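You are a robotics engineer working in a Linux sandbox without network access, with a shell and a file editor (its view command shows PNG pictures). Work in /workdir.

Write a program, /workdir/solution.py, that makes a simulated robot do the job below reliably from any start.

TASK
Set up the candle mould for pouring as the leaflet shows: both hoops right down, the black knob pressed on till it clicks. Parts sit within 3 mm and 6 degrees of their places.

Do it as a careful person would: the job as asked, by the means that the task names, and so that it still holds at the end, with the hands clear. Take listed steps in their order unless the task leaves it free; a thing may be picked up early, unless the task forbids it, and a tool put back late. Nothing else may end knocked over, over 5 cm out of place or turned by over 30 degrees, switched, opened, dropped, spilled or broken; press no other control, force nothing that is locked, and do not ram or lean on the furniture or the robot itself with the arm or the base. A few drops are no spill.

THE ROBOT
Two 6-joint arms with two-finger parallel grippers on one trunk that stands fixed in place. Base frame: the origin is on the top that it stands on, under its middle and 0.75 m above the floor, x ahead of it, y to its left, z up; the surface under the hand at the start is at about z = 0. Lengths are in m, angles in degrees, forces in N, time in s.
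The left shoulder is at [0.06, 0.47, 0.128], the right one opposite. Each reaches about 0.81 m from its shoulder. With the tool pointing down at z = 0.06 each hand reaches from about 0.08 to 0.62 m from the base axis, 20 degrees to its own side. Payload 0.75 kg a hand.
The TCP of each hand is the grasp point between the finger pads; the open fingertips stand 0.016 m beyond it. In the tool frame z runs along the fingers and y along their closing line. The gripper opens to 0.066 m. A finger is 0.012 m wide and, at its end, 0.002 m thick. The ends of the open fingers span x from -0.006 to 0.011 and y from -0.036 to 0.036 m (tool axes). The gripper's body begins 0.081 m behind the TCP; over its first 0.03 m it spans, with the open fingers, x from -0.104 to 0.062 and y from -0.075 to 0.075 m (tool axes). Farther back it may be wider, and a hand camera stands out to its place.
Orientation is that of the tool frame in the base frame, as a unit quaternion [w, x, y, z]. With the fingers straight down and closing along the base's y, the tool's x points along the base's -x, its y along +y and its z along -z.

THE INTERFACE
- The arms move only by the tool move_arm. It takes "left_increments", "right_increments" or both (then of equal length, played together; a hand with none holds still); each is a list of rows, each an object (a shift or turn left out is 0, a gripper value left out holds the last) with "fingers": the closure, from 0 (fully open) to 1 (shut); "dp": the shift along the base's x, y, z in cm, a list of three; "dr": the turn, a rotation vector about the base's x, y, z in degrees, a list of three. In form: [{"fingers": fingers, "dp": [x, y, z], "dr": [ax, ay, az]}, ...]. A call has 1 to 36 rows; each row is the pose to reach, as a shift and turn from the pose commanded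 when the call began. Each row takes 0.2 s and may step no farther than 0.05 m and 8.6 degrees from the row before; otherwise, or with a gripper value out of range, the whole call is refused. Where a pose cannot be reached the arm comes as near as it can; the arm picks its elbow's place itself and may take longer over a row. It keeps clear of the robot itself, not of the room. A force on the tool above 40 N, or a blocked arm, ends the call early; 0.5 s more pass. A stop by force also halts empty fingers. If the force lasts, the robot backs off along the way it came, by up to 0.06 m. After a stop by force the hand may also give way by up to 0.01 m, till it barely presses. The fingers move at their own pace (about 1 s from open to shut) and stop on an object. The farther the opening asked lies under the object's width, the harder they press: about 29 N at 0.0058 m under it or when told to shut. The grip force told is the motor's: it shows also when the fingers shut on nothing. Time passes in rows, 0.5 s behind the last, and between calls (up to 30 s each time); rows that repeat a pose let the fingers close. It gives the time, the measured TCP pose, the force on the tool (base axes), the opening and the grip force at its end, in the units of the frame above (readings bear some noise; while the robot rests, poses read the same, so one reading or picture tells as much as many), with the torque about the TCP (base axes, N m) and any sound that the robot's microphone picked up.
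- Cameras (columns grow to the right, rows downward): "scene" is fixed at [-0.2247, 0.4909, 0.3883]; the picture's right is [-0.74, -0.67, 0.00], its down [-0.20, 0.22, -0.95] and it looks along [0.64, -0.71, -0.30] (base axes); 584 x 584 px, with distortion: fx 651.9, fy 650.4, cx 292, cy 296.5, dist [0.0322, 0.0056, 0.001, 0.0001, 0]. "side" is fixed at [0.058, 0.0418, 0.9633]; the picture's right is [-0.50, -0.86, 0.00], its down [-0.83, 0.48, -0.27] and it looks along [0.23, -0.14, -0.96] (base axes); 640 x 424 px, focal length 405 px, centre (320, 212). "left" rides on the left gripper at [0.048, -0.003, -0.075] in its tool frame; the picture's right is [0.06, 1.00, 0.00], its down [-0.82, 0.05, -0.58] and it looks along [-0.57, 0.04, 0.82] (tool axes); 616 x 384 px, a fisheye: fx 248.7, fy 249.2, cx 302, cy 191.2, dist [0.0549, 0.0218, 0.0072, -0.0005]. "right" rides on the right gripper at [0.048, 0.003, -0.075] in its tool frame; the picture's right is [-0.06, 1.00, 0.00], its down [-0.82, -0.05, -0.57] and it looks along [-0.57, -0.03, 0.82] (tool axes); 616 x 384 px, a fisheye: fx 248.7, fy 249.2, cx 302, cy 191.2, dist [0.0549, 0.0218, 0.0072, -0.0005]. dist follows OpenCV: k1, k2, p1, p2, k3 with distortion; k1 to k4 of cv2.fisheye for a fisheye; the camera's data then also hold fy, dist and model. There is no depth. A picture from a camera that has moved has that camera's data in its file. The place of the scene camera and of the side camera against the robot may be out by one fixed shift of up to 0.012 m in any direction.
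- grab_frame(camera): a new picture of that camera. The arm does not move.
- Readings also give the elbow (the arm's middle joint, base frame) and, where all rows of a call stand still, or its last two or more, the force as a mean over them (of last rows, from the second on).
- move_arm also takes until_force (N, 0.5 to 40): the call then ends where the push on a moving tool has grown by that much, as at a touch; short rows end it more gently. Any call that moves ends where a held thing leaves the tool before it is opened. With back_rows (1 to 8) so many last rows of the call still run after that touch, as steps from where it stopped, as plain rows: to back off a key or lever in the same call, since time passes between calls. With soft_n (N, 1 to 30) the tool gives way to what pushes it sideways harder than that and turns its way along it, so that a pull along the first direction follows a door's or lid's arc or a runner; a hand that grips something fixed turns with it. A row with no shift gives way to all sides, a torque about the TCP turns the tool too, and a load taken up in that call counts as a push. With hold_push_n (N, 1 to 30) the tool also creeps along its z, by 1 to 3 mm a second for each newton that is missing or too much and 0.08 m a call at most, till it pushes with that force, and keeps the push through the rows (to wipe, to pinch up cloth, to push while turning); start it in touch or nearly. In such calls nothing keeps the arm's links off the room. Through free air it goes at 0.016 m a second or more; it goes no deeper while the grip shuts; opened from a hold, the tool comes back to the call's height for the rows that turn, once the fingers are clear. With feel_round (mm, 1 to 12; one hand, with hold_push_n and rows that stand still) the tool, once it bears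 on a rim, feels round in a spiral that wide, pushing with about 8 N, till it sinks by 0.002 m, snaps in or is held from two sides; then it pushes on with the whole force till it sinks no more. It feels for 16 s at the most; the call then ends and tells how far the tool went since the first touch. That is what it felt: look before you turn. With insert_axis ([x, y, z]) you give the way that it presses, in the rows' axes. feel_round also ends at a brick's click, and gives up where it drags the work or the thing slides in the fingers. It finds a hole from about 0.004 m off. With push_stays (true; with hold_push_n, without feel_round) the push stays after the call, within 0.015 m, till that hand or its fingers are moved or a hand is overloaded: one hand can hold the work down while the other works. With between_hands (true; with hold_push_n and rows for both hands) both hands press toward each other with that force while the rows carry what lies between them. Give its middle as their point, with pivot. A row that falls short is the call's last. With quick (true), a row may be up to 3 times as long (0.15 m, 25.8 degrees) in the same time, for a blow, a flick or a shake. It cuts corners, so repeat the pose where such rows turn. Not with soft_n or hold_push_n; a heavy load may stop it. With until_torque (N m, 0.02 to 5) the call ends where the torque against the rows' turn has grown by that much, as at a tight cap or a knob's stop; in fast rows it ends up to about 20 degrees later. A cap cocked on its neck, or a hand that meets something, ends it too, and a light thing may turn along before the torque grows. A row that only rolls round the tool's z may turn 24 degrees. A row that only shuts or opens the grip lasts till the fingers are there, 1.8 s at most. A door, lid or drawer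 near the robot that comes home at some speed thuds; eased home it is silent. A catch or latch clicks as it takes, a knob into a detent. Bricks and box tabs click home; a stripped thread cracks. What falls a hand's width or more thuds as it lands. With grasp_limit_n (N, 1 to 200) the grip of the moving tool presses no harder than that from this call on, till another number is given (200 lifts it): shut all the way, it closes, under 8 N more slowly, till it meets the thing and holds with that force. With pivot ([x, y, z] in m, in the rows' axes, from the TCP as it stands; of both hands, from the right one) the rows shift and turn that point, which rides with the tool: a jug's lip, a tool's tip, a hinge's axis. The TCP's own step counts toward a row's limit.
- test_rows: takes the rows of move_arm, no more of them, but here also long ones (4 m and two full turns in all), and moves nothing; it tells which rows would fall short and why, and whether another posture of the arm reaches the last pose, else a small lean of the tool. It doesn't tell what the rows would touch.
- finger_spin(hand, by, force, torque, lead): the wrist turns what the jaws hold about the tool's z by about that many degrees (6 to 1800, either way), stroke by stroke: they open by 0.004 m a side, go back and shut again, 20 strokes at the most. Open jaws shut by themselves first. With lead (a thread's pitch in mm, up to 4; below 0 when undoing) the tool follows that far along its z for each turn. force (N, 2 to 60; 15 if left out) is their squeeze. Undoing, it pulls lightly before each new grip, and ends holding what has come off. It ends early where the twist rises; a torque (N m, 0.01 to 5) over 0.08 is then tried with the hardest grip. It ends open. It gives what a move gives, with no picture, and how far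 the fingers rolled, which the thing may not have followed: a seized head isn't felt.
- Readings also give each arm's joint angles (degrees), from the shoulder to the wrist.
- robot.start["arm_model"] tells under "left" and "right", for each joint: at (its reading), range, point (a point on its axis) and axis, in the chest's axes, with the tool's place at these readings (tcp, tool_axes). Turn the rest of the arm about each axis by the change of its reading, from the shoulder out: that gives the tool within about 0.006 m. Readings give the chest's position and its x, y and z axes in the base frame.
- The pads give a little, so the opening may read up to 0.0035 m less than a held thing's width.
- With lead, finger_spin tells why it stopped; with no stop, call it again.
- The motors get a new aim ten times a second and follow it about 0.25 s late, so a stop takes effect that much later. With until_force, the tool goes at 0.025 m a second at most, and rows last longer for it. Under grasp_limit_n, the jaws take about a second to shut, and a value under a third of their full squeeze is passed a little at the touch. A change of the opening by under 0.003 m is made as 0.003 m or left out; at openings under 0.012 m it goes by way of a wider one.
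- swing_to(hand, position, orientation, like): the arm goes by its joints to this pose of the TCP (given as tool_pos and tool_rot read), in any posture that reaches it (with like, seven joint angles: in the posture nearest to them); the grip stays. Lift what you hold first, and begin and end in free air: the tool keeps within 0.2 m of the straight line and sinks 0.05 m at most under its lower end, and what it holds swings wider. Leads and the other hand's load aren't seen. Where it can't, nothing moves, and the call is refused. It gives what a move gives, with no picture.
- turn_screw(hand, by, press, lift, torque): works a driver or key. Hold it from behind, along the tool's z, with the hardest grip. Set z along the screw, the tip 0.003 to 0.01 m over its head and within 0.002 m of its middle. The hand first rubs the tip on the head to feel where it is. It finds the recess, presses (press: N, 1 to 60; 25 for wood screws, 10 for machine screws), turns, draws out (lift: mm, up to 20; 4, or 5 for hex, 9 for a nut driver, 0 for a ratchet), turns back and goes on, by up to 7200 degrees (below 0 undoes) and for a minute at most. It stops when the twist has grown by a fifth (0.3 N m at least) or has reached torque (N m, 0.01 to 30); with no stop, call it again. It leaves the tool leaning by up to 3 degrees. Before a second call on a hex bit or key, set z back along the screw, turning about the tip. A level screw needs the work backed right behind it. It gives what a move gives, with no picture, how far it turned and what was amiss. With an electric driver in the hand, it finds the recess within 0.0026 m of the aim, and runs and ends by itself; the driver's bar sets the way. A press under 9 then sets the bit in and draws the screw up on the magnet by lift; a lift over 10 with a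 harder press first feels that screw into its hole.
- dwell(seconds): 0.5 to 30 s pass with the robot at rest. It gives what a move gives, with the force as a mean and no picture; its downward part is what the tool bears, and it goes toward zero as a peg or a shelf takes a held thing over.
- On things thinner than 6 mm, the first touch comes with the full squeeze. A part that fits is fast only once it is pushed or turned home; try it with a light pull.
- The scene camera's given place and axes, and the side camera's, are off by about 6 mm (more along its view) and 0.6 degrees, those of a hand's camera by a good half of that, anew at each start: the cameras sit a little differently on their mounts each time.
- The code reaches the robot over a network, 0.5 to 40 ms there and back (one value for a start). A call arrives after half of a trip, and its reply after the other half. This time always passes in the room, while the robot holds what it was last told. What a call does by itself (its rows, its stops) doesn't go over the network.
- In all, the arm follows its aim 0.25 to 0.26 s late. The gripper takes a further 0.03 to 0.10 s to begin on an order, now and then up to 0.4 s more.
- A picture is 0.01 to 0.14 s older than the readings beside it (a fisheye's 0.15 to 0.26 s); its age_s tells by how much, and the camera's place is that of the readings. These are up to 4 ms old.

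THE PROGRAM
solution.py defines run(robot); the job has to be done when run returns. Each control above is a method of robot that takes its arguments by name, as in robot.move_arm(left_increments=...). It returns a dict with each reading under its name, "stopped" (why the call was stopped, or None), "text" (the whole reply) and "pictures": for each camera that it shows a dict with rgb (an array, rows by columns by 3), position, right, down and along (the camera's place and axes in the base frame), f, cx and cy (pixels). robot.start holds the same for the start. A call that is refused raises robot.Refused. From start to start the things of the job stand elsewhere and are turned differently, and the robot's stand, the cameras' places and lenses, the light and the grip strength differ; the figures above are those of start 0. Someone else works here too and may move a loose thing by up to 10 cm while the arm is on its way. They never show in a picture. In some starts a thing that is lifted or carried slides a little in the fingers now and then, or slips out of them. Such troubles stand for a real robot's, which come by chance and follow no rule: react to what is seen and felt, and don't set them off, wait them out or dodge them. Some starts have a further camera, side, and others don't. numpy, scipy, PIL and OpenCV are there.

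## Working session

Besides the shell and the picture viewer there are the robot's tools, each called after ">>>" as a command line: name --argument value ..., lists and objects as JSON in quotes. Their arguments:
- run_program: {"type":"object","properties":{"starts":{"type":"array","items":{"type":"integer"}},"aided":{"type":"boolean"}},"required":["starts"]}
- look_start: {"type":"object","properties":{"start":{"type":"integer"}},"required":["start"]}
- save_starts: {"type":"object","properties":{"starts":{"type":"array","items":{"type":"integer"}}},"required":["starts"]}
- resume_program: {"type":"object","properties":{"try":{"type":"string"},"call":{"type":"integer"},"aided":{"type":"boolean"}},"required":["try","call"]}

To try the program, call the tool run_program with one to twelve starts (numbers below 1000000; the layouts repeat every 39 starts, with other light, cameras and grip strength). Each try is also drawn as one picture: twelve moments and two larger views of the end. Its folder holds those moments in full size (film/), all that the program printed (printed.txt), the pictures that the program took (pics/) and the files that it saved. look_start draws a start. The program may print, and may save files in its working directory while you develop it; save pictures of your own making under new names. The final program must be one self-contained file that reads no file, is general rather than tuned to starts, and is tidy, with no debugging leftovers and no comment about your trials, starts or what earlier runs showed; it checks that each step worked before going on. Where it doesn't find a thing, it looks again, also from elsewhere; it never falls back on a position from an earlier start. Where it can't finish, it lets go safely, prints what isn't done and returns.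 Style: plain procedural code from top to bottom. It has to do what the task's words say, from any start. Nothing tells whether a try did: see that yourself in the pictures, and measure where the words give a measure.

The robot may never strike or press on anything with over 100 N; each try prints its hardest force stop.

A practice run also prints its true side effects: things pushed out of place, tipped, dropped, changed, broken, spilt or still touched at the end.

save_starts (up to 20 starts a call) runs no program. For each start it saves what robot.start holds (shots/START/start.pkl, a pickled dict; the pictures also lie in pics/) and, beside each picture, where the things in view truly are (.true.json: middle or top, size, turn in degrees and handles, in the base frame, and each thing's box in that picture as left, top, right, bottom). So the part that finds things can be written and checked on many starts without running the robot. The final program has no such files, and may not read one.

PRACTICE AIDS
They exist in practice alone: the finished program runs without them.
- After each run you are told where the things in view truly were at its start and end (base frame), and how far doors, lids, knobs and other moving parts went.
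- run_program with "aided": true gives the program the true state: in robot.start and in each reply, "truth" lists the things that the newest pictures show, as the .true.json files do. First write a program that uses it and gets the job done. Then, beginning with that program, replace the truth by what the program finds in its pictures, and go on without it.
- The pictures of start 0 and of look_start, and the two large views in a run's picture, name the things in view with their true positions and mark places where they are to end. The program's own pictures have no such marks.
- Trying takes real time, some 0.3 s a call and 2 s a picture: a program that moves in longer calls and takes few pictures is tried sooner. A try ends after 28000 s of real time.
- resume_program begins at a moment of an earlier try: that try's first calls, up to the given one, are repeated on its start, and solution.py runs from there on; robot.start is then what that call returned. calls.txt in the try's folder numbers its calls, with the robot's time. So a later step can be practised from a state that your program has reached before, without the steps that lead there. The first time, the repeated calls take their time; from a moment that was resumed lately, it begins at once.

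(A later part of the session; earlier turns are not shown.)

```bash
cd /workdir; cat src/a_shapes.py src/d_find.py
```

```text
"""Assemble the candle mould: pin, two halves, both hoops, collar, bar and knob.

All places are in the board's frame: the origin is on the table under the middle of the
mould base, x points away from the robot, y to its left and z up.  Shapes are given in mm,
everything else in metres and radians.
"""
import cv2
import numpy as np
from scipy.linalg import block_diag
from scipy.spatial import ConvexHull, cKDTree
from scipy.spatial.transform import Rotation

MM = 0.001
DEG = np.pi / 180
UP = np.array([0.0, 0.0, 1.0])


# ---------------------------------------------------------------- geometry

def rx(a):
    return np.array([[1, 0, 0], [0, np.cos(a), -np.sin(a)], [0, np.sin(a), np.cos(a)]])


def ry(a):
    return np.array([[np.cos(a), 0, np.sin(a)], [0, 1, 0], [-np.sin(a), 0, np.cos(a)]])


def rz(a):
    return np.array([[np.cos(a), -np.sin(a), 0], [np.sin(a), np.cos(a), 0], [0, 0, 1]])


def turn(vector):
    return Rotation.from_rotvec(vector).as_matrix()


def rotvec(R):
    return Rotation.from_matrix(R).as_rotvec()


def norm(v):
    return np.linalg.norm(v, axis=-1)


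def wrap(angle):
    return (angle + np.pi) % (2 * np.pi) - np.pi


def hull(points, tone, lines=()):
    """A convex solid; lines are those of its edges that show in a picture."""
    points = np.array(points, float) * MM
    mid = points.mean(0)
    return dict(planes=np.unique(ConvexHull(points).equations.round(9), axis=0), tone=tone,
                lines=list(np.array(lines, float) * MM), mid=mid, size=norm(points - mid).max())


def box(x0, x1, y0, y1, z0, z1, tone, lines=None):
    corners = [(x, y, z) for x in (x0, x1) for y in (y0, y1) for z in (z0, z1)]
    if lines is None:
        lines = [(corners[i], corners[i | b]) for i in range(8) for b in (1, 2, 4) if not i & b]
    return hull(corners, tone, lines)


def lathe(profile, tone, at=(0, 0), half=False):
    """A solid of revolution from (radius, height) pairs; a half one lies on the side of +x."""
    P = np.array(profile, float) * MM
    low, high = P[:, 1].min(), P[:, 1].max()
    at = np.r_[at, 0] * MM
    lines = [np.array([(0, s * a[0], a[1]), (0, s * b[0], b[1])])
             for s in (-1, 1) for a, b in zip(P, np.roll(P, -1, 0)) if half]
    return dict(profile=P, lines=lines, tone=tone, at=at, half=half,
                mid=at + UP * (low + high) / 2, size=np.hypot(P[:, 0].max(), (high - low) / 2))


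def body(solids, p=(0, 0, 0), R=np.eye(3)):
    return dict(solids=solids, p=np.array(p, float), R=np.array(R, float))


def world(b, X):
    return np.asarray(X) @ b["R"].T + b["p"]


def local(b, X):
    return (np.asarray(X) - b["p"]) @ b["R"]


def carried(frame, b):
    """The body b, given in the frame's axes, in the board's."""
    return dict(b, p=world(frame, b["p"]), R=frame["R"] @ b["R"])


def relative(frame, b):
    """The body b, given in the board's axes, in the frame's."""
    return dict(b, p=local(frame, b["p"]), R=frame["R"].T @ b["R"])


def turned(b, R, pivot, shift=0):
    return dict(b, R=R @ b["R"], p=pivot + R @ (b["p"] - pivot) + shift)


def lathe_hits(s, o, d):
    o = o - s["at"]
    P, Q = s["profile"], np.roll(s["profile"], -1, 0)
    dx, dy, dz = d[:, 0:1], d[:, 1:2], d[:, 2:3] + 1e-12
    flat = P[:, 1] == Q[:, 1]
    t = (P[flat, 1] - o[2]) / dz
    r = np.hypot(o[0] + t * dx, o[1] + t * dy)
    hits = [np.where((r - P[flat, 0]) * (r - Q[flat, 0]) <= 0, t, np.inf)]
    walls = ~flat & (P[:, 0] + Q[:, 0] > 0)
    A, B = P[walls], Q[walls]
    slope = (B[:, 0] - A[:, 0]) / (B[:, 1] - A[:, 1])
    r0 = A[:, 0] + slope * (o[2] - A[:, 1])
    a = dx * dx + dy * dy - (slope * dz) ** 2 + 1e-15
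    b = o[0] * dx + o[1] * dy - r0 * slope * dz
    disc = b * b - a * (o[0] ** 2 + o[1] ** 2 - r0 * r0)
    for sign in (-1, 1):
        t = (-b + sign * np.sqrt(np.maximum(disc, 0))) / a
        z = o[2] + t * dz
        hits.append(np.where((disc >= 0) & ((z - A[:, 1]) * (z - B[:, 1]) <= 0), t, np.inf))
    t = np.hstack(hits)
    t[t <= 0] = np.inf
    if s["half"]:
        t[o[0] + np.minimum(t, 9) * dx < 0] = np.inf
        cut = -o[0] / (dx + 1e-12)
        r, z = np.abs(o[1] + cut * dy), o[2] + cut * dz
        crossed = ((A[:, 1] > z) != (B[:, 1] > z)) & (r < A[:, 0] + slope * (z - A[:, 1]))
        inside = crossed.sum(1, keepdims=True) % 2 == 1
        t = np.hstack([t, np.where(inside & (cut > 0), cut, np.inf)])
    return t.min(1)


def hull_hits(s, o, d):
    n, c = s["planes"][:, :3], s["planes"][:, 3]
    facing = d @ n.T
    t = -(n @ o + c) / np.where(facing == 0, 1e-12, facing)
    enter = np.where(facing < 0, t, 0).max(1)
    leave = np.where(facing >= 0, t, np.inf).min(1)
    return np.where(enter <= leave, enter, np.inf)


def cast(bodies, eye, rays):
    """How far each ray from the eye goes, and the tone of what it meets."""
    depth = np.full(len(rays), np.inf)
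    tone = np.full(len(rays), "", dtype="U8")
    for b in bodies:
        o, d = local(b, eye), rays @ b["R"]
        for s in b["solids"]:
            v = s["mid"] - o
            along = d @ v
            near = np.flatnonzero((v @ v - along ** 2 <= (1.01 * s["size"]) ** 2) & (along > -s["size"]))
            if len(near):
                t = (hull_hits if "planes" in s else lathe_hits)(s, o, d[near])
                first = t < depth[near]
                depth[near[first]], tone[near[first]] = t[first], s["tone"]
    return depth, tone


def outline(b, eye, step):
    """Points and tangents along a body's edges and silhouettes, a viewing angle of step apart."""
    o = local(b, eye)
    points, tangents = [], []
    for s in b["solids"]:
        lines = list(s["lines"])
        gap = step * max(norm(s["mid"] - o), 0.05)
        if "profile" in s:
            e = o - s["at"]
            for (r, z), (r1, z1) in zip(s["profile"], np.roll(s["profile"], -1, 0)):
                if r > 0:
                    n = max(8, int(2 * np.pi * r / gap))
                    a = (np.arange(n) + 0.5) * 2 * np.pi / n
                    a = a[np.cos(a) > 0] if s["half"] else a
                    points.append(np.c_[r * np.cos(a), r * np.sin(a), 0 * a + z] + s["at"])
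                    tangents.append(np.c_[-np.sin(a), np.cos(a), 0 * a])
                if z1 > z and r + r1 > 0:
                    c = (r + (r1 - r) / (z1 - z) * (e[2] - z)) / (norm(e[:2]) + 1e-9)
                    for side in (-1, 1) if abs(c) < 1 else ():
                        a = np.arctan2(e[1], e[0]) + side * np.arccos(c)
                        u = np.array([np.cos(a), np.sin(a)])
                        if u[0] > 0 or not s["half"]:
                            lines.append(np.array([np.r_[r * u, z], np.r_[r1 * u, z1]]) + s["at"])
        for A, B in lines:
            length = norm(B - A)
            n = int(length / gap + 0.5)
            if n:
                points.append(A + np.outer((np.arange(n) + 0.5) / n, B - A))
                tangents.append(np.tile((B - A) / length, (n, 1)))
    return np.vstack(points), np.vstack(tangents)


def surface_points(b):
    """Points over a body's outside, some millimetres apart."""
    points = []
    for s in b["solids"]:
        if "profile" in s:
            for A, B in zip(s["profile"], np.roll(s["profile"], -1, 0)):
                for r, z in np.linspace(A, B, int(norm(B - A) / (7 * MM)) + 1, endpoint=False):
                    a = np.linspace(-1, 1, int(r / (1.2 * MM)) + 3) * (np.pi / 2 if s["half"] else np.pi)
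                    points.append(np.c_[r * np.cos(a), r * np.sin(a), 0 * a + z] + s["at"])
        elif s["tone"] != "green":
            points += [np.linspace(A, B, int(norm(B - A) / (7 * MM)) + 2) for A, B in s["lines"]]
    return world(b, np.vstack(points))


# ---------------------------------------------------------------- the kit's shapes

MAT = 9 * MM
MAT_X, MAT_Y = (-148.5, 189), (-379, 379)
STANDS = [(70, 130, 24, 24, 21), (50, -225, 9, 12, 16)]
PEGS = [(-40, 138, 8.8, 18.8), (-40, 223, 8.8, 18.8), (70, 230, 2.3, 15), (50, -225, 2.8, 22)]


def loop(corners, z):
    return [((*a, z), (*b, z)) for a, b in zip(corners, corners[1:] + corners[:1])]


def board_solids():
    rim = [(MAT_X[i], MAT_Y[j]) for i, j in ((0, 0), (1, 0), (1, 1), (0, 1))]
    solids = [box(*MAT_X, *MAT_Y, 8.5, 8.8, "green", loop(rim, 9.4))]
    for sx, sy in ((1, 1), (1, -1), (-1, 1), (-1, -1)):
        bracket = [(sx * x, sy * y) for x, y in ((61, 61), (33, 61), (33, 53), (53, 53), (53, 33), (61, 33))]
        lines = loop(bracket, 9.4) + loop(bracket, 15) + [((*c, 9.4), (*c, 15)) for c in bracket]
        solids.append(box(sx * 33, sx * 61, sy * 53, sy * 61, 9.4, 15, "wood", lines))
        solids.append(box(sx * 53, sx * 61, sy * 33, sy * 61, 9.4, 15, "wood", []))
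    solids += [box(x - w, x + w, y - d, y + d, 9.4, top, "wood") for x, y, w, d, top in STANDS]
    solids += [lathe([(0, 9.4), (r, 9.4), (r, top), (0, top)], "wood", (x, y)) for x, y, r, top in PEGS]
    return solids


BOARD = board_solids()
BASE = [box(-52, 52, -52, 52, 9.4, 25, "black"),
        lathe([(23.8, 25), (31, 25), (31, 35), (25, 35), (23.8, 33)], "black"),
        lathe([(0, 25), (4.1, 25), (0, 25.01)], "hole")]
SHAPES = {
    "pin": [lathe([(0, 0), (3.55, 0), (3.55, 10), (17.3, 10), (17.3, 14), (15.5, 16), (3, 16),
                   (3, 154.5), (1.5, 156), (0, 156)], "steel")],
    "half": [lathe([(18, 0), (23, 0), (23, 60), (21, 62), (21, 100), (18, 100)], "steel", half=True)],
    "red": [lathe([(24.8, 0), (28.4, 0), (28.4, 16), (24.8, 16), (23.4, 14.2), (23.4, 1.8)], "red")],
    "blue": [lathe([(22.9, 0), (26.5, 0), (26.5, 16), (22.9, 16), (21.5, 14.2), (21.5, 1.8)], "blue")],
    "collar": [lathe([(23, 0), (26, 0), (26, 12), (29, 28), (25.3, 28), (18, 12.5), (18, 12),
                      (21.5, 12), (21.5, 1.5)], "white")],
    "bar": [lathe([(4.5, 0), (8, 0), (8, 14), (4.5, 14), (3.4, 12.5), (3.4, 1.5)], "brass"),
            box(7.4, 33, -6, 6, 0, 6, "brass"), box(-33, -7.4, -6, 6, 0, 6, "brass")],
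    "knob": [lathe([(0, 0), (9.9, 0), (9.9, 18), (7, 21), (0, 21)], "black")],
}

# One finger in the tool's axes, with y counted outward from its tip.
FINGER_EDGES = np.array([[(11.0, -0.2, 15.15), (-0.9, -0.2, 15.4)], [(-0.9, -0.2, 15.4), (-26.9, 7.0, -56.9)],
                         [(20.45, 26.7, -42.4), (10.0, 2.8, 11.05)], [(23.25, 8.65, -42.2), (24.5, 17.5, -42.9)],
                         [(13.55, 6.7, -46.8), (18.7, 7.35, -52.3)], [(14.6, 7.7, -55.9), (-2.4, 7.2, -56.1)],
                         [(1.1, 2.2, -5.8), (-18.3, 7.5, -59.4)]])
FINGER_HULLS = [np.array([(11.3, -0.4, 15.6), (-1, -0.4, 15.6), (11.3, 2, 15.6), (-1, 2, 15.6), (20, 4.5, -42),
                          (21, 27, -42.4), (-27.2, 6.7, -57), (-27.2, 27, -57)]),
                np.array([(x, y, z) for x, z in ((20, -38), (25.5, -43), (27.5, -52), (22, -66), (22, -90),
                                                 (-27, -90), (-27, -58), (0, -40)) for y in (6, 30)])]
FINGERS = {side: [hull(points * [1, side, 1], "finger") for points in FINGER_HULLS] for side in (-1, 1)}


def finger_bodies(tool, opening):
    return [body(FINGERS[side], world(tool, [0, side * opening / 2, 0]), tool["R"]) for side in (-1, 1)]


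# ---------------------------------------------------------------- finding the parts

KINDS = {"pin": "pin", "first half": "half", "second half": "half", "large hoop": "red", "small hoop": "blue",
         "collar": "collar", "bar": "bar", "knob": "knob"}
MAT_COLOUR = np.array([0.92, 1.12, 0.96])
CELL = 1.5 * MM

# Round parts seen from above: inner and outer radius and height (mm).  And the leans at which a fallen part may lie.
RINGS = dict(red=(23, 29, 12), blue=(21, 27, 12), collar=(21, 29, 24), knob=(0, 9, 13), pin=(5, 15, 15))
LEANS = dict(pin=[96, 80, 64], half=[90, -90], red=[90], blue=[90], collar=[84], bar=[], knob=[90])


def ramp(value, low, high):
    return np.clip((value - low) / (high - low), 0, 1).astype(np.float32)


def likeness(cam, kind):
    """How much each pixel looks like a part of this kind, with the mat as the standard of colour."""
    if "looks" not in cam:
        mat = cam["img"][cam["green"] > 0.9]
        img = cam["img"] * MAT_COLOUR / (np.median(mat, axis=0) if len(mat) > 500 else 110 * MAT_COLOUR)
        r, g, b = img.transpose(2, 0, 1) + 0.02
        light, tint = img.mean(2).astype(np.float32), np.ptp(img, axis=2) / (img.max(2) + 0.05)
        grey = ramp(tint, 0.3, 0.15)
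        ridge = cv2.morphologyEx(light, cv2.MORPH_TOPHAT, np.ones((13, 13))) / (light + 0.1)
        cam["looks"] = dict(red=ramp(1 - np.maximum(g, b) / r, 0.3, 0.45),
                            blue=ramp(np.minimum(1 - r / b, 2 * (1 - g / b)), 0.2, 0.4),
                            collar=grey * ramp(light, 0.9, 1.4),
                            bar=ramp(1 - b / g, 0.3, 0.5) * ramp(g / r, 0.55, 0.68) * ramp(g / r, 1.05, 0.95),
                            knob=ramp(light, 0.85, 0.6) * (1 - cam["green"]),
                            half=grey * ramp(ridge, 0.08, 0.3),
                            pin=grey * (1 - cam["green"]) * ramp(light, 0.6, 0.9))
    return cam["looks"][kind]


def on_mat(spots, margin):
    low, high = np.array([MAT_X, MAT_Y]).T * MM
    return ((spots > low - margin) & (spots < high + margin)).all(-1)


def ground(spots):
    return MAT * on_mat(spots, 3 * MM)


def middle(part):
    return world(part, part["solids"][0]["mid"])


def stands(part):
    return part["R"][2, 2] > 0.9


def standing(kind, spot, yaw=0.0):
    return dict(body(SHAPES[kind], np.r_[spot, MAT], rz(yaw)), kind=kind)


def resting(kind, lean):
    """A part that rests at the origin, its axis leaning toward x by so many degrees."""
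    part = dict(body(SHAPES[kind], R=ry(lean * DEG)), kind=kind)
    return dict(part, p=-np.r_[middle(part)[:2], surface_points(part)[:, 2].min()])


def stencil(part):
    """Weights for what a resting part covers from above, less a margin round it, and the height of that outline."""
    kind, reach = part["kind"], 43.5 * MM if stands(part) else 96 * MM
    x, y = np.meshgrid(span(reach, CELL) / MM, span(reach, CELL) / MM, indexing="ij")
    r = np.hypot(x, y)
    if not stands(part):
        rays = np.dstack([x * MM, y * MM, -10 + 0 * x]).reshape(-1, 3)
        top = (10 - 10 * cast([part], 10 * UP, rays / norm(rays)[:, None])[0] / norm(rays)).reshape(x.shape) / MM
        inside = (top > 0) & ((top < 45) | (kind != "pin"))
        beside, off = (cv2.distanceTransform(np.uint8(~mask), cv2.DIST_L2, 3) * CELL / MM for mask in (inside, top > 0))
        edge = inside & (cv2.erode(np.uint8(inside), np.ones((3, 3))) == 0)
        around, z = (off > 4) & (beside < 11), top[edge].mean()
    elif kind == "bar":
        inside, around, z = (abs(x) < 32) & (abs(y) < 5), (abs(x) < 42) & (abs(y) > 11) & (abs(y) < 17), 8
    elif kind == "half":
        inside, z = (abs(r - 19.5) < 1.6) & (x > 0), 100
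        around = ((abs(abs(r - 19.5) - 5.5) < 1.5) & (x > 0)) | ((abs(r - 19.5) < 1.6) & (x < -3))
    else:
        low, high, z = RINGS[kind]
        inside, around = (r >= low) & (r < high), ((r > high + 5) & (r < high + 11)) | (r < low - 10)
    return (inside / inside.sum() - around / around.sum()).astype(np.float32), z * MM


def candidates(cams, model, floor):
    """The places and yaws, on the mat or off it, where the pictures best agree with a resting part's stencil."""
    kind, (weights, height) = model["kind"], stencil(model)
    grid = ground_grid((-0.03, 0), 0.32, 0.51, CELL)
    total, seen = 0, 0
    for cam in cams:
        looks = likeness(cam, "pin" if kind == "half" and not stands(model) else kind)
        view, sight = plan_view(cam, looks, grid, floor + height)
        weight = sight * ramp(norm(grid - cam["p"][:2]) / cam["p"][2], 1.5, 0.5)
        total, seen = total + view * weight, seen + weight
    merged = (total / (seen + 0.1)).astype(np.float32)
    best, yaws = np.full(merged.shape, -1.0), np.zeros(merged.shape)
    for yaw in [0] if kind in RINGS and stands(model) else range(0, 360, 12 if stands(model) else 6):
        spin = cv2.getRotationMatrix2D((len(weights) // 2,) * 2, yaw, 1)
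        score = cv2.filter2D(merged, -1, cv2.warpAffine(weights, spin, weights.shape))
        best, yaws = np.maximum(best, score), np.where(score > best, yaw * DEG, yaws)
    if floor:
        best *= on_mat(grid, 0.01) & (np.abs(grid).max(2) > 0.058)
    else:
        best *= ~on_mat(grid, -0.01) & (grid[..., 0] < 0.22)
    found = []
    for _ in range(5 if stands(model) else 2):
        cell = np.unravel_index(best.argmax(), best.shape)
        for flip in [0] if stands(model) or kind == "pin" else [0, np.pi]:
            found.append((best[cell], carried(dict(p=np.r_[grid[cell], floor], R=rz(yaws[cell] + flip)), model)))
        best[norm(grid - grid[cell]) < (0.025 if stands(model) else 0.05)] = -1
    return found


def surroundings(cam=None, without=None):
    return [SCENE["board"], SCENE["base"]] + things(cam, without)


def watching(cams, point, count=3):
    """The pictures that show a point best: near it, and clear of the fingers."""
    def merit(cam):
        uv = project(cam, point + 0.02 * np.array([(1, 0, 0), (-1, 0, 0), (0, 1, 0), (0, -1, 0), (0, 0, 0)]))
        return (in_view(cam, uv) * sample(free_of_fingers(cam), uv)).mean() / norm(point - cam["p"]) ** 2
    return [cam for cam in sorted(cams, key=merit, reverse=True)[:count] if merit(cam) > 0]


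def clearly_better(part, other):
    return part["support"] > 1.12 * other["support"] and part["fit"] > 1.12 * other["fit"]


def support_of(part):
    """The point of a loose part whose height is surest, in its own axes."""
    return 13 * MM * UP if part["kind"] == "pin" else local(part, middle(part))


def fit_loose(cams, part, name=None):
    """Fit a loose part to the pictures.  It stays as it rests unless it clearly leans on something."""
    cams, others = watching(cams, middle(part)), surroundings(None, name)
    spin = 10 if part["kind"] in ("half", "bar") else 0.01
    tilt, lift = (0.05, 0.2) if len(cams) > 1 else (0.3, 1.0)
    if part["kind"] == "bar":
        tilts, lift = [6, 6], 4
    else:
        tilts = [tilt, tilt] if part["R"][2, 2] > 0.999 else [3, 0.7]
    covs = spread([*tilts, spin], [3, 3, lift], part["R"]), spread([5, 5, spin], 3, part["R"])
    level, free = (refine(cams, part, others, cov, NEAR + FINE, support_of(part)) for cov in covs)
    return free if clearly_better(free, level) else level


def fit_fallen(cams, part):
    """Fit a lying part, which may be some way off its stencil; a pin may have its top propped up."""
    side, rise = part["R"][:, 1], np.arcsin(part["R"][2, 2]) / DEG
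    dips = [dip for dip in span(9, 1.5) if rise - dip > -7] if part["kind"] == "pin" else [0]
    turns = lattice(span(6, 1.5), dips) * DEG @ [UP, side]
    shifts = lattice(span(6, 2), span(3, 1)) * MM @ [np.cross(side, UP), side]
    pivot = world(part, support_of(part))
    return fit_loose(cams, best_shift(watching(cams, middle(part)), part, surroundings(), pivot, turns, shifts))


def evidence(part):
    """How sure a find is: by its colour, by how well its edges match, and by how many of them show."""
    plenty = dict(pin=200, half=200, bar=100, knob=40).get(part["kind"], 150)
    return part["score"] * part["fit"] * min(1, part["support"] / plenty)


def likelier(part, other):
    """Of two readings of one thing the one with more edges matched is likelier; of two things, the closer match."""
    if norm(middle(part) - middle(other)) < 0.03:
        return part["support"] * part["fit"] > other["support"] * other["fit"]
    return part["score"] * part["fit"] ** 2 > other["score"] * other["fit"] ** 2


def find(cams, name):
    """Search the pictures for a part, standing or fallen, on the mat or beside it.  True if it was found."""
    PARTS.pop(name, None)
    kind, found = KINDS[name], None
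    for floor, lean in lattice([MAT, 0], [0] + LEANS[kind]):
        if found and (floor == 0 or (stands(found) and found["fit"] > 0.5)):
            break
        for score, guess in candidates(cams, resting(kind, lean), floor):
            if score > 0.17 and all(norm((middle(guess) - middle(other))[:2]) > 0.02 for other in things()):
                part = dict(fit_fallen(cams, guess) if lean else fit_loose(cams, guess), name=name, score=score)
                trace("candidate", name, score, part, floor, lean)
                sure = part["fit"] > 0.28 and evidence(part) > (0.125 if floor else 0.18)
                if sure and (not found or likelier(part, found)):
                    found = part
    if found:
        PARTS[name] = found
    return found is not None
```

```bash
cd /workdir; cat src/e_plan.py
```

```text
# ---------------------------------------------------------------- planning

# For each part, heights of its foot in mm: where it is clear of the mould, where it meets the rim that it has
# to pass, the stages that it is lowered by and where it rests; and the yaws that it may have, if it shows one.
SEATS = {"pin": dict(clear=42, rim=25, stages=[12.5], rest=15),
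         "first half": dict(clear=47, rim=35, stages=[30, 22.5], rest=25, yaws=[-90]),
         "second half": dict(clear=47, rim=35, stages=[30, 22.5], rest=25, yaws=[90]),
         "large hoop": dict(clear=188, rim=125, stages=[119, 105, 91, 81, 70], rest=35),
         "small hoop": dict(clear=188, rim=125, stages=[119, 107, 95, 83], rest=86.5),
         "collar": dict(clear=188, rim=125, stages=[119, 110], rest=113),
         "bar": dict(clear=186, rim=171, stages=[165, 153, 138], rest=141, yaws=[90, -90]),
         "knob": dict(clear=186, rim=171, stages=[165, 156], rest=157.5)}
UNGUIDED = ("bar", "knob")
DETOUR = dict.fromkeys(SHAPES, 3.0) | dict(pin=12.0)

# The hand as boxes (x from, x to, y from, y to, z from, z to); a finger's y counts from its tip.
FINGER_BOXES = np.array([(-4, 12, 0, 4, 8, 16), (-9, 14, 0, 10, -5, 8), (-15, 17, 1, 17, -22, -5),
                         (-22, 21, 2, 26, -40, -22), (-28, 28, 5, 30, -81, -40)]) * MM
PALM_BOXES = np.array([(-104, 62, -75, 75, -150, -81), (34, 66, -20, 20, -100, -66),
                       (-50, 50, -50, 50, -240, -150)]) * MM
PAD = np.array([4.5, 0, 9]) * MM

# Each kind's radius and height (mm); the width and height at which a round one is pinched; and the greatest slant
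# of a grip (degrees) with which it can still be seated.
SIZE = dict(pin=(17.3, 156), half=(23, 100), red=(28.4, 16), blue=(26.5, 16), collar=(29, 28), bar=(33.5, 14),
            knob=(10, 21))
PINCH = dict(red=(56.8, 14), blue=(53, 11), collar=(56, 17), knob=(19.8, 12))
MOST_TILT = dict(pin=85, half=10, red=10, blue=20, collar=40, bar=10, knob=20)
ALL_ROUND = np.arange(0, 360, 15)


def obstacles(without=None):
    """Points on all that stands on the board, and on the slope behind it that is kept for the leaflet."""
    z, y = np.meshgrid(np.arange(0, 0.27, 0.015), np.arange(-0.25, 0.25, 0.015))
    slope = np.c_[0.203 + 0.63 * z.ravel(), y.ravel(), z.ravel()]
    bodies = [SCENE["board"], SCENE["base"]] + [part for name, part in PARTS.items() if name != without]
    return np.vstack([slope] + [surface_points(b) for b in bodies])


def hand_boxes(opening):
    return np.vstack([FINGER_BOXES + np.array([0, 0, 1, 1, 0, 0]) * opening / 2, PALM_BOXES])


def clearance(tool, opening, cloud, held=None):
    """The least gap between the hand, with what it holds, and the points."""
    X = local(tool, cloud)
    X = X[(np.abs(X[:, :2]) < 0.14).all(1) & (X[:, 2] < 0.05)]
    X[:, 1] = np.abs(X[:, 1])
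    boxes = hand_boxes(opening)
    gap = norm(np.maximum(0, np.maximum(boxes[:, ::2] - X[:, None], X[:, None] - boxes[:, 1::2]))).min(initial=0.035)
    if held:
        radius, height = np.array(SIZE[held["kind"]]) * MM
        X = local(carried(tool, held), cloud)
        if held["kind"] == "pin":
            radius = np.where(X[:, 2] > 0.03, 3 * MM, radius)
        beside, beyond = norm(X[:, :2]) - radius, np.maximum(-X[:, 2], X[:, 2] - height)
        gap = min(gap, np.hypot(np.maximum(beside, 0), np.maximum(beyond, 0)).min())
    return gap


def palm_height(tool):
    corners = np.array([(b[i], s * b[3], b[k]) for b in PALM_BOXES for i in (0, 1) for s in (-1, 1) for k in (4, 5)])
    return world(tool, corners)[:, 2].min()


def lowest_point(part):
    r, z = part["solids"][0]["profile"].T
    upness = part["R"][2, 2]
    return part["p"][2] + (z * upness - r * np.sqrt(max(0, 1 - upness ** 2))).min()


def fingertips(tool, opening):
    return world(tool, lattice([-1 * MM, 11.3 * MM], [-opening / 2, opening / 2], [15.6 * MM]))


def headroom(tool, held=None):
    """How high the hand, with what it holds, is over the mat."""
    tips = fingertips(tool, FULL_OPENING)[:, 2].min()
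    return min(palm_height(tool), tips, lowest_point(carried(tool, held)) if held else np.inf) - MAT


def raised(pose, dz):
    return dict(pose, p=pose["p"] + dz * UP)


def backed(tool, distance):
    return dict(tool, p=world(tool, [0, 0, -distance]))


def tool_for(part, held):
    """The tool's pose that gives a held part the pose of part."""
    R = part["R"] @ held["R"].T
    return dict(p=part["p"] - R @ held["p"], R=R)


def grip(kind, yaw, tilt, pinch, width, slack, cost):
    """A part's pose in the tool's axes with its point pinch between the pads, which come in width + slack apart."""
    R, pinch = upright(yaw * DEG, tilt * DEG).T, np.array(pinch) * MM
    return dict(p=PAD - R @ pinch, R=R, kind=kind, solids=SHAPES[kind], pinch=pinch, width=width * MM,
                opening=min(FULL_OPENING, (width + slack) * MM), cost=cost + 2 * tilt * DEG)


def grips(part):
    """The grips on a part, cheapest first, in groups that differ only by a turn that the part doesn't show."""
    kind, groups = part["kind"], []
    for slack, cost in ((14, 0), (8, 1.5)):
        if kind == "bar":
            groups += [[grip(kind, yaw, 0, (x, 0, z), width, slack, cost + abs(x) / 8)] for yaw in (0, 180)
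                       for x, z, width in ((0, 10, 16), (-4, 10, 16), (4, 10, 16), (-22, 9, 12), (22, 9, 12))]
            groups += [[grip(kind, yaw, 0, (0, 0, 16), 16, slack, cost + 2)] for yaw in ALL_ROUND]
        elif kind == "half" and stands(part):
            groups += [[grip(kind, yaw, 0, (8, 0, 90), 42, slack, cost)] for yaw in (0, 180)]
            groups += [[grip(kind, angle + side, tilt, rz(angle * DEG) @ (19.5, 0, 90), 3, slack, cost + 2)]
                       for angle in (0, -25, 25, -50, 50) for side in (-90, 90) for tilt in (0, 20)]
        elif kind == "half":
            groups += [[grip(kind, yaw, tilt, (x, 0, z), 46, slack, cost + x / 10 + (50 - z) / 20)]
                       for yaw in (0, 180) for tilt in (55, 65, 75, 85) for x in (2, 10.5) for z in (50, 35)]
        elif kind == "pin":
            for tilt in range(0, 81, 10):
                heights = [(156 - 64 / np.cos(tilt * DEG), 0)] if tilt < 55 else [(50, 0), (35, 0.5), (64, 1), (80, 4)]
                groups += [[grip(kind, yaw, tilt, (0, 0, z), 6, 2 * slack, cost + more) for yaw in ALL_ROUND]
                           for z, more in heights]
        else:
            width, z = PINCH[kind]
            groups += [[grip(kind, yaw, tilt, (0, 0, z + 2 * np.sin(2 * tilt * DEG)), width, slack, cost)
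                        for yaw in ALL_ROUND] for tilt in range(0, 81, 10)]
    return sorted(groups, key=lambda group: group[0]["cost"])


def tilt_of(held):
    return np.arccos(np.clip(-held["R"][2, 2], -1, 1))


def strain(hand, poses):
    """How awkward the poses are for the arm; infinite if one is out of reach."""
    worst = 0
    for pose in poses:
        q = joints_to(hand, pose)
        if q is None or palm_height(pose) < MAT + 0.008:
            return np.inf
        q = q / DEG
        worst = max(worst, max(0, 45 - q[2]) / 15 + max(0, q[2] - 150) / 15 + (q[3] / 45) ** 2
                    + max(0, 30 - q[4], q[4] - 110) / 15 + (q[5] / 200) ** 2 + max(0, abs(q[5]) - 150) / 8)
    return worst


def pose_cost(hand, poses, opening, cloud):
    """How awkward and how crowded the poses are for a hand; the first is the lowest."""
    tips = fingertips(poses[0], opening)
    cost = strain(hand, poses) if (tips[:, 2] > ground(tips[:, :2])).all() else np.inf
    gap = min(clearance(pose, opening, cloud) for pose in poses) if cost < np.inf else 0
    return cost + 3 * max(0, 1 - gap / 0.018) ** 2 + (4 * MM / gap) ** 2 if gap > 1.5 * MM else np.inf


def lifted(hand, pose, z):
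    """The pose at another height, drawn toward the shoulder as far as the arm's reach asks; None if that fails."""
    back = ARM[hand]["errors"][6:8] - pose["p"][:2]
    for share in np.arange(0, 0.45, 0.03):
        moved = dict(p=np.r_[pose["p"][:2] + share * back, z], R=pose["R"])
        q = joints_to(hand, moved)
        if q is not None and q[2] > 25 * DEG:
            return moved
    return None


def ways_between(hand, start, goal):
    """Lists of waypoints that go up, across (round about, perhaps) and down; short and low ones first."""
    way = goal["p"] - start["p"] + 1e-9
    side = np.cross(UP, way) / norm(way[:2])
    lowest = 0 if ARM[hand]["holds"] or norm(way[:2]) < 0.04 else 0.15
    ups, downs = ([pose for pose in [end] + [lifted(hand, end, z) for z in np.arange(end["p"][2] + 0.025, 0.335, 0.025)]
                   if pose and pose["p"][2] > lowest] for end in (start, goal))
    halfway = tool_at(ARM[hand]["errors"], (ARM[hand]["q"] + joints_to(hand, goal)) / 2)["R"]
    bends = [[lifted(hand, dict(p=start["p"] + way / 2 + bend * side, R=halfway), z)]
             for bend in (0, -0.06, 0.06, -0.12, 0.12, -0.2, 0.2) for z in np.arange(0.05, 0.335, 0.04) if z > lowest]
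    ways = [[start, up] + bend + [down, goal] for up in ups for down in downs for bend in [[]] + bends if all(bend)]

    def effort(poses):
        p = np.array([pose["p"] for pose in poses])
        return norm(np.diff(p, axis=0)) @ (0.4 + p[1:, 2] + p[:-1, 2]) + 0.01 * len(p)
    return sorted(ways, key=effort)


def route(hand, goal, opening):
    """Waypoints on a clear way to a tool pose.  Near its ends the way may be as tight as they are."""
    arm, cloud, start = ARM[hand], obstacles(), tool_of(hand)
    if joints_to(hand, goal) is None:
        raise RuntimeError(f"the {hand} hand can't reach {goal['p'].round(3)}")

    def gap(tool):
        return min(clearance(tool, opening, cloud, arm["holds"]), headroom(tool, arm["holds"]))

    def leeway(a, b):
        q = [arm["q"] if pose is start else joints_to(hand, pose) for pose in (a, b)]
        tools = [tool_at(arm["errors"], q) for q in joint_path(hand, *q, 0.015)]
        gaps = [(gap(tool), min(tight + 0.2 * norm(tool["p"] - p) for p, tight in ends)) for tool in tools]
        return min((gap for gap, enough in gaps if gap < enough), default=np.inf)

    ends = [(pose["p"], gap(pose) - 0.3 * abs(gap(pose)) - 0.001) for pose in (start, goal)]
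    ways, known = ways_between(hand, start, goal), {}
    for margin in (0.02, 0.01, 0.005):
        for poses in ways:
            legs = [(a, b) for a, b in zip(poses, poses[1:]) if a is not b]
            for a, b in sorted(legs, key=lambda leg: (id(leg[0]), id(leg[1])) not in known):
                if (id(a), id(b)) not in known:
                    known[id(a), id(b)] = leeway(a, b)
                if known[id(a), id(b)] < margin:
                    break
            else:
                return [b for _, b in legs]
    raise RuntimeError(f"the {hand} hand finds no clear way")


def viewpoint(hand, point, back, height, swing=0.0):
    """A tool pose from which the camera looks at a point from the side of its own arm."""
    away = point[:2] - ARM[hand]["errors"][6:8]
    yaw = np.arctan2(away[1], away[0]) + swing
    for more, tilt in lattice(np.arange(0, 0.4, 0.03), np.array([0, 10, 20]) * DEG):
        pose = dict(p=np.r_[point[:2], height] - rz(yaw)[:, 0] * (back + more), R=upright(yaw, tilt))
        if strain(hand, [pose]) < 1 and clearance(pose, FULL_OPENING, obstacles()) > 0.015:
            return pose
    raise RuntimeError(f"the {hand} hand finds no place to look from")


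def hover(part, held):
    """The tool's pose drawn back from its grip on a part, with the fingertips well clear of that."""
    ends = world(held, np.outer([0, SIZE[part["kind"]][1] * MM], UP))
    return backed(tool_for(part, held), max(0.045, 0.04 - ends[:, 2].min()))


def handling_cost(hand, part, held, cloud):
    """How awkward it is for a hand to take the part up, or put it down, with this grip."""
    tool = tool_for(part, held)
    return pose_cost(hand, [tool, backed(tool, 0.022), hover(part, held)], held["opening"], cloud)


def cheapest(options):
    return min(options, key=lambda option: option[0])


def seat_plan(hand, name, held, cloud):
    """The best yaw at which a hand can bring the part it holds to its seat, as (cost, yaw).

    The base is at the end of the left arm's reach, so that arm seats only the pin, which doesn't stand safely.
    """
    seat, options = SEATS[name], [(np.inf, 0)]
    cloud = cloud[norm(cloud[:, :2]) > 0.035]
    fit_grip = norm(held["pinch"][:2]) < 15 * MM and tilt_of(held) < (MOST_TILT[held["kind"]] + 8) * DEG
    if fit_grip and (hand == "right" or name == "pin"):
        for yaw in np.array(seat.get("yaws", ALL_ROUND)) * DEG:
            low, high = (tool_for(dict(p=z * MM * UP, R=rz(yaw)), held) for z in (seat["stages"][-1], seat["clear"]))
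            cost = pose_cost(hand, [low, high, backed(low, 0.05)], held["opening"], cloud)
            options.append((cost + 2 * (hand == "left"), yaw))
    return cheapest(options)


def take_plan(name, part, cloud, hands, detour):
    """The best hand and grip for a part, as (cost, hand, grip); one that can't seat it costs a detour."""
    best = (np.inf, None, None)
    for group in grips(part):
        for hand in hands:
            if group[0]["cost"] < best[0]:
                cost, held = cheapest((handling_cost(hand, part, held, cloud), held) for held in group)
                if cost + held["cost"] < best[0]:
                    cost += held["cost"] + min(seat_plan(hand, name, held, cloud)[0], detour)
                    best = cheapest([best, (cost, hand, held)])
    return best


def landing(place, held):
    """A part's pose as it is let go on a place.  A squat one in a slanting grip leans, to keep the hand off the mat."""
    lean = 0 if held["kind"] in ("pin", "half") else np.clip(tilt_of(held) - 30 * DEG, 0, 28 * DEG)
    axis = np.cross(UP, tool_for(place, held)["R"][:, 2])
    part = dict(place, R=turn(lean * axis / (norm(axis) + 1e-9)) @ place["R"])
    return raised(part, MAT - surface_points(part)[:, 2].min())


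def rest_plan(hand, name, held):
    """Where on the mat a hand should put its part so that the right hand can take it and seat it.

    It is stood upright, except for a pin that is held from the side: that is laid down.
    """
    kind, cloud, best = KINDS[name], obstacles(name), (np.inf, None)
    model, slant = resting(kind, 0), np.sin(tilt_of(held))
    if kind == "pin" and slant > 0.8:
        model, slant = resting(kind, LEANS[kind][0]), 0
        model["R"] = model["R"] @ rz(-np.arctan2(held["R"][2, 1], held["R"][2, 0]))
    points, tree = surface_points(model), cKDTree(cloud[:, :2])
    spots = lattice(np.arange(-0.12, 0.16, 0.02), span(0.34, 0.02))
    spots = spots[(tree.query(spots)[0] > SIZE[kind][0] * MM + 0.018) & (np.abs(spots).max(1) > 0.08)]
    reach = np.max([norm(spots - ARM[h]["errors"][6:8]) for h in (hand, "right")], 0)
    for tried, spot in enumerate(spots[np.argsort(np.abs(reach - 0.4 - 0.1 * slant))]):
        options = []
        for yaw in ALL_ROUND * DEG:
            frame = dict(p=np.r_[spot, MAT], R=rz(yaw))
            place, under = carried(frame, model), world(frame, points)[:, :2]
            if on_mat(under, 0).all() and tree.query(under)[0].min() > 0.015:
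                options.append((handling_cost(hand, landing(place, held), held, cloud), place))
        for cost, place in sorted(options, key=lambda option: option[0])[:1 if kind in RINGS and stands(model) else 8]:
            if cost < best[0]:
                best = cheapest([best, (cost + take_plan(name, place, cloud, ["right"], np.inf)[0], place)])
        if best[0] < (1 if stands(model) else 5) + 0.04 * tried:
            break
    if best[1] is None:
        raise RuntimeError("there is no place to put it")
    return best[1]
```

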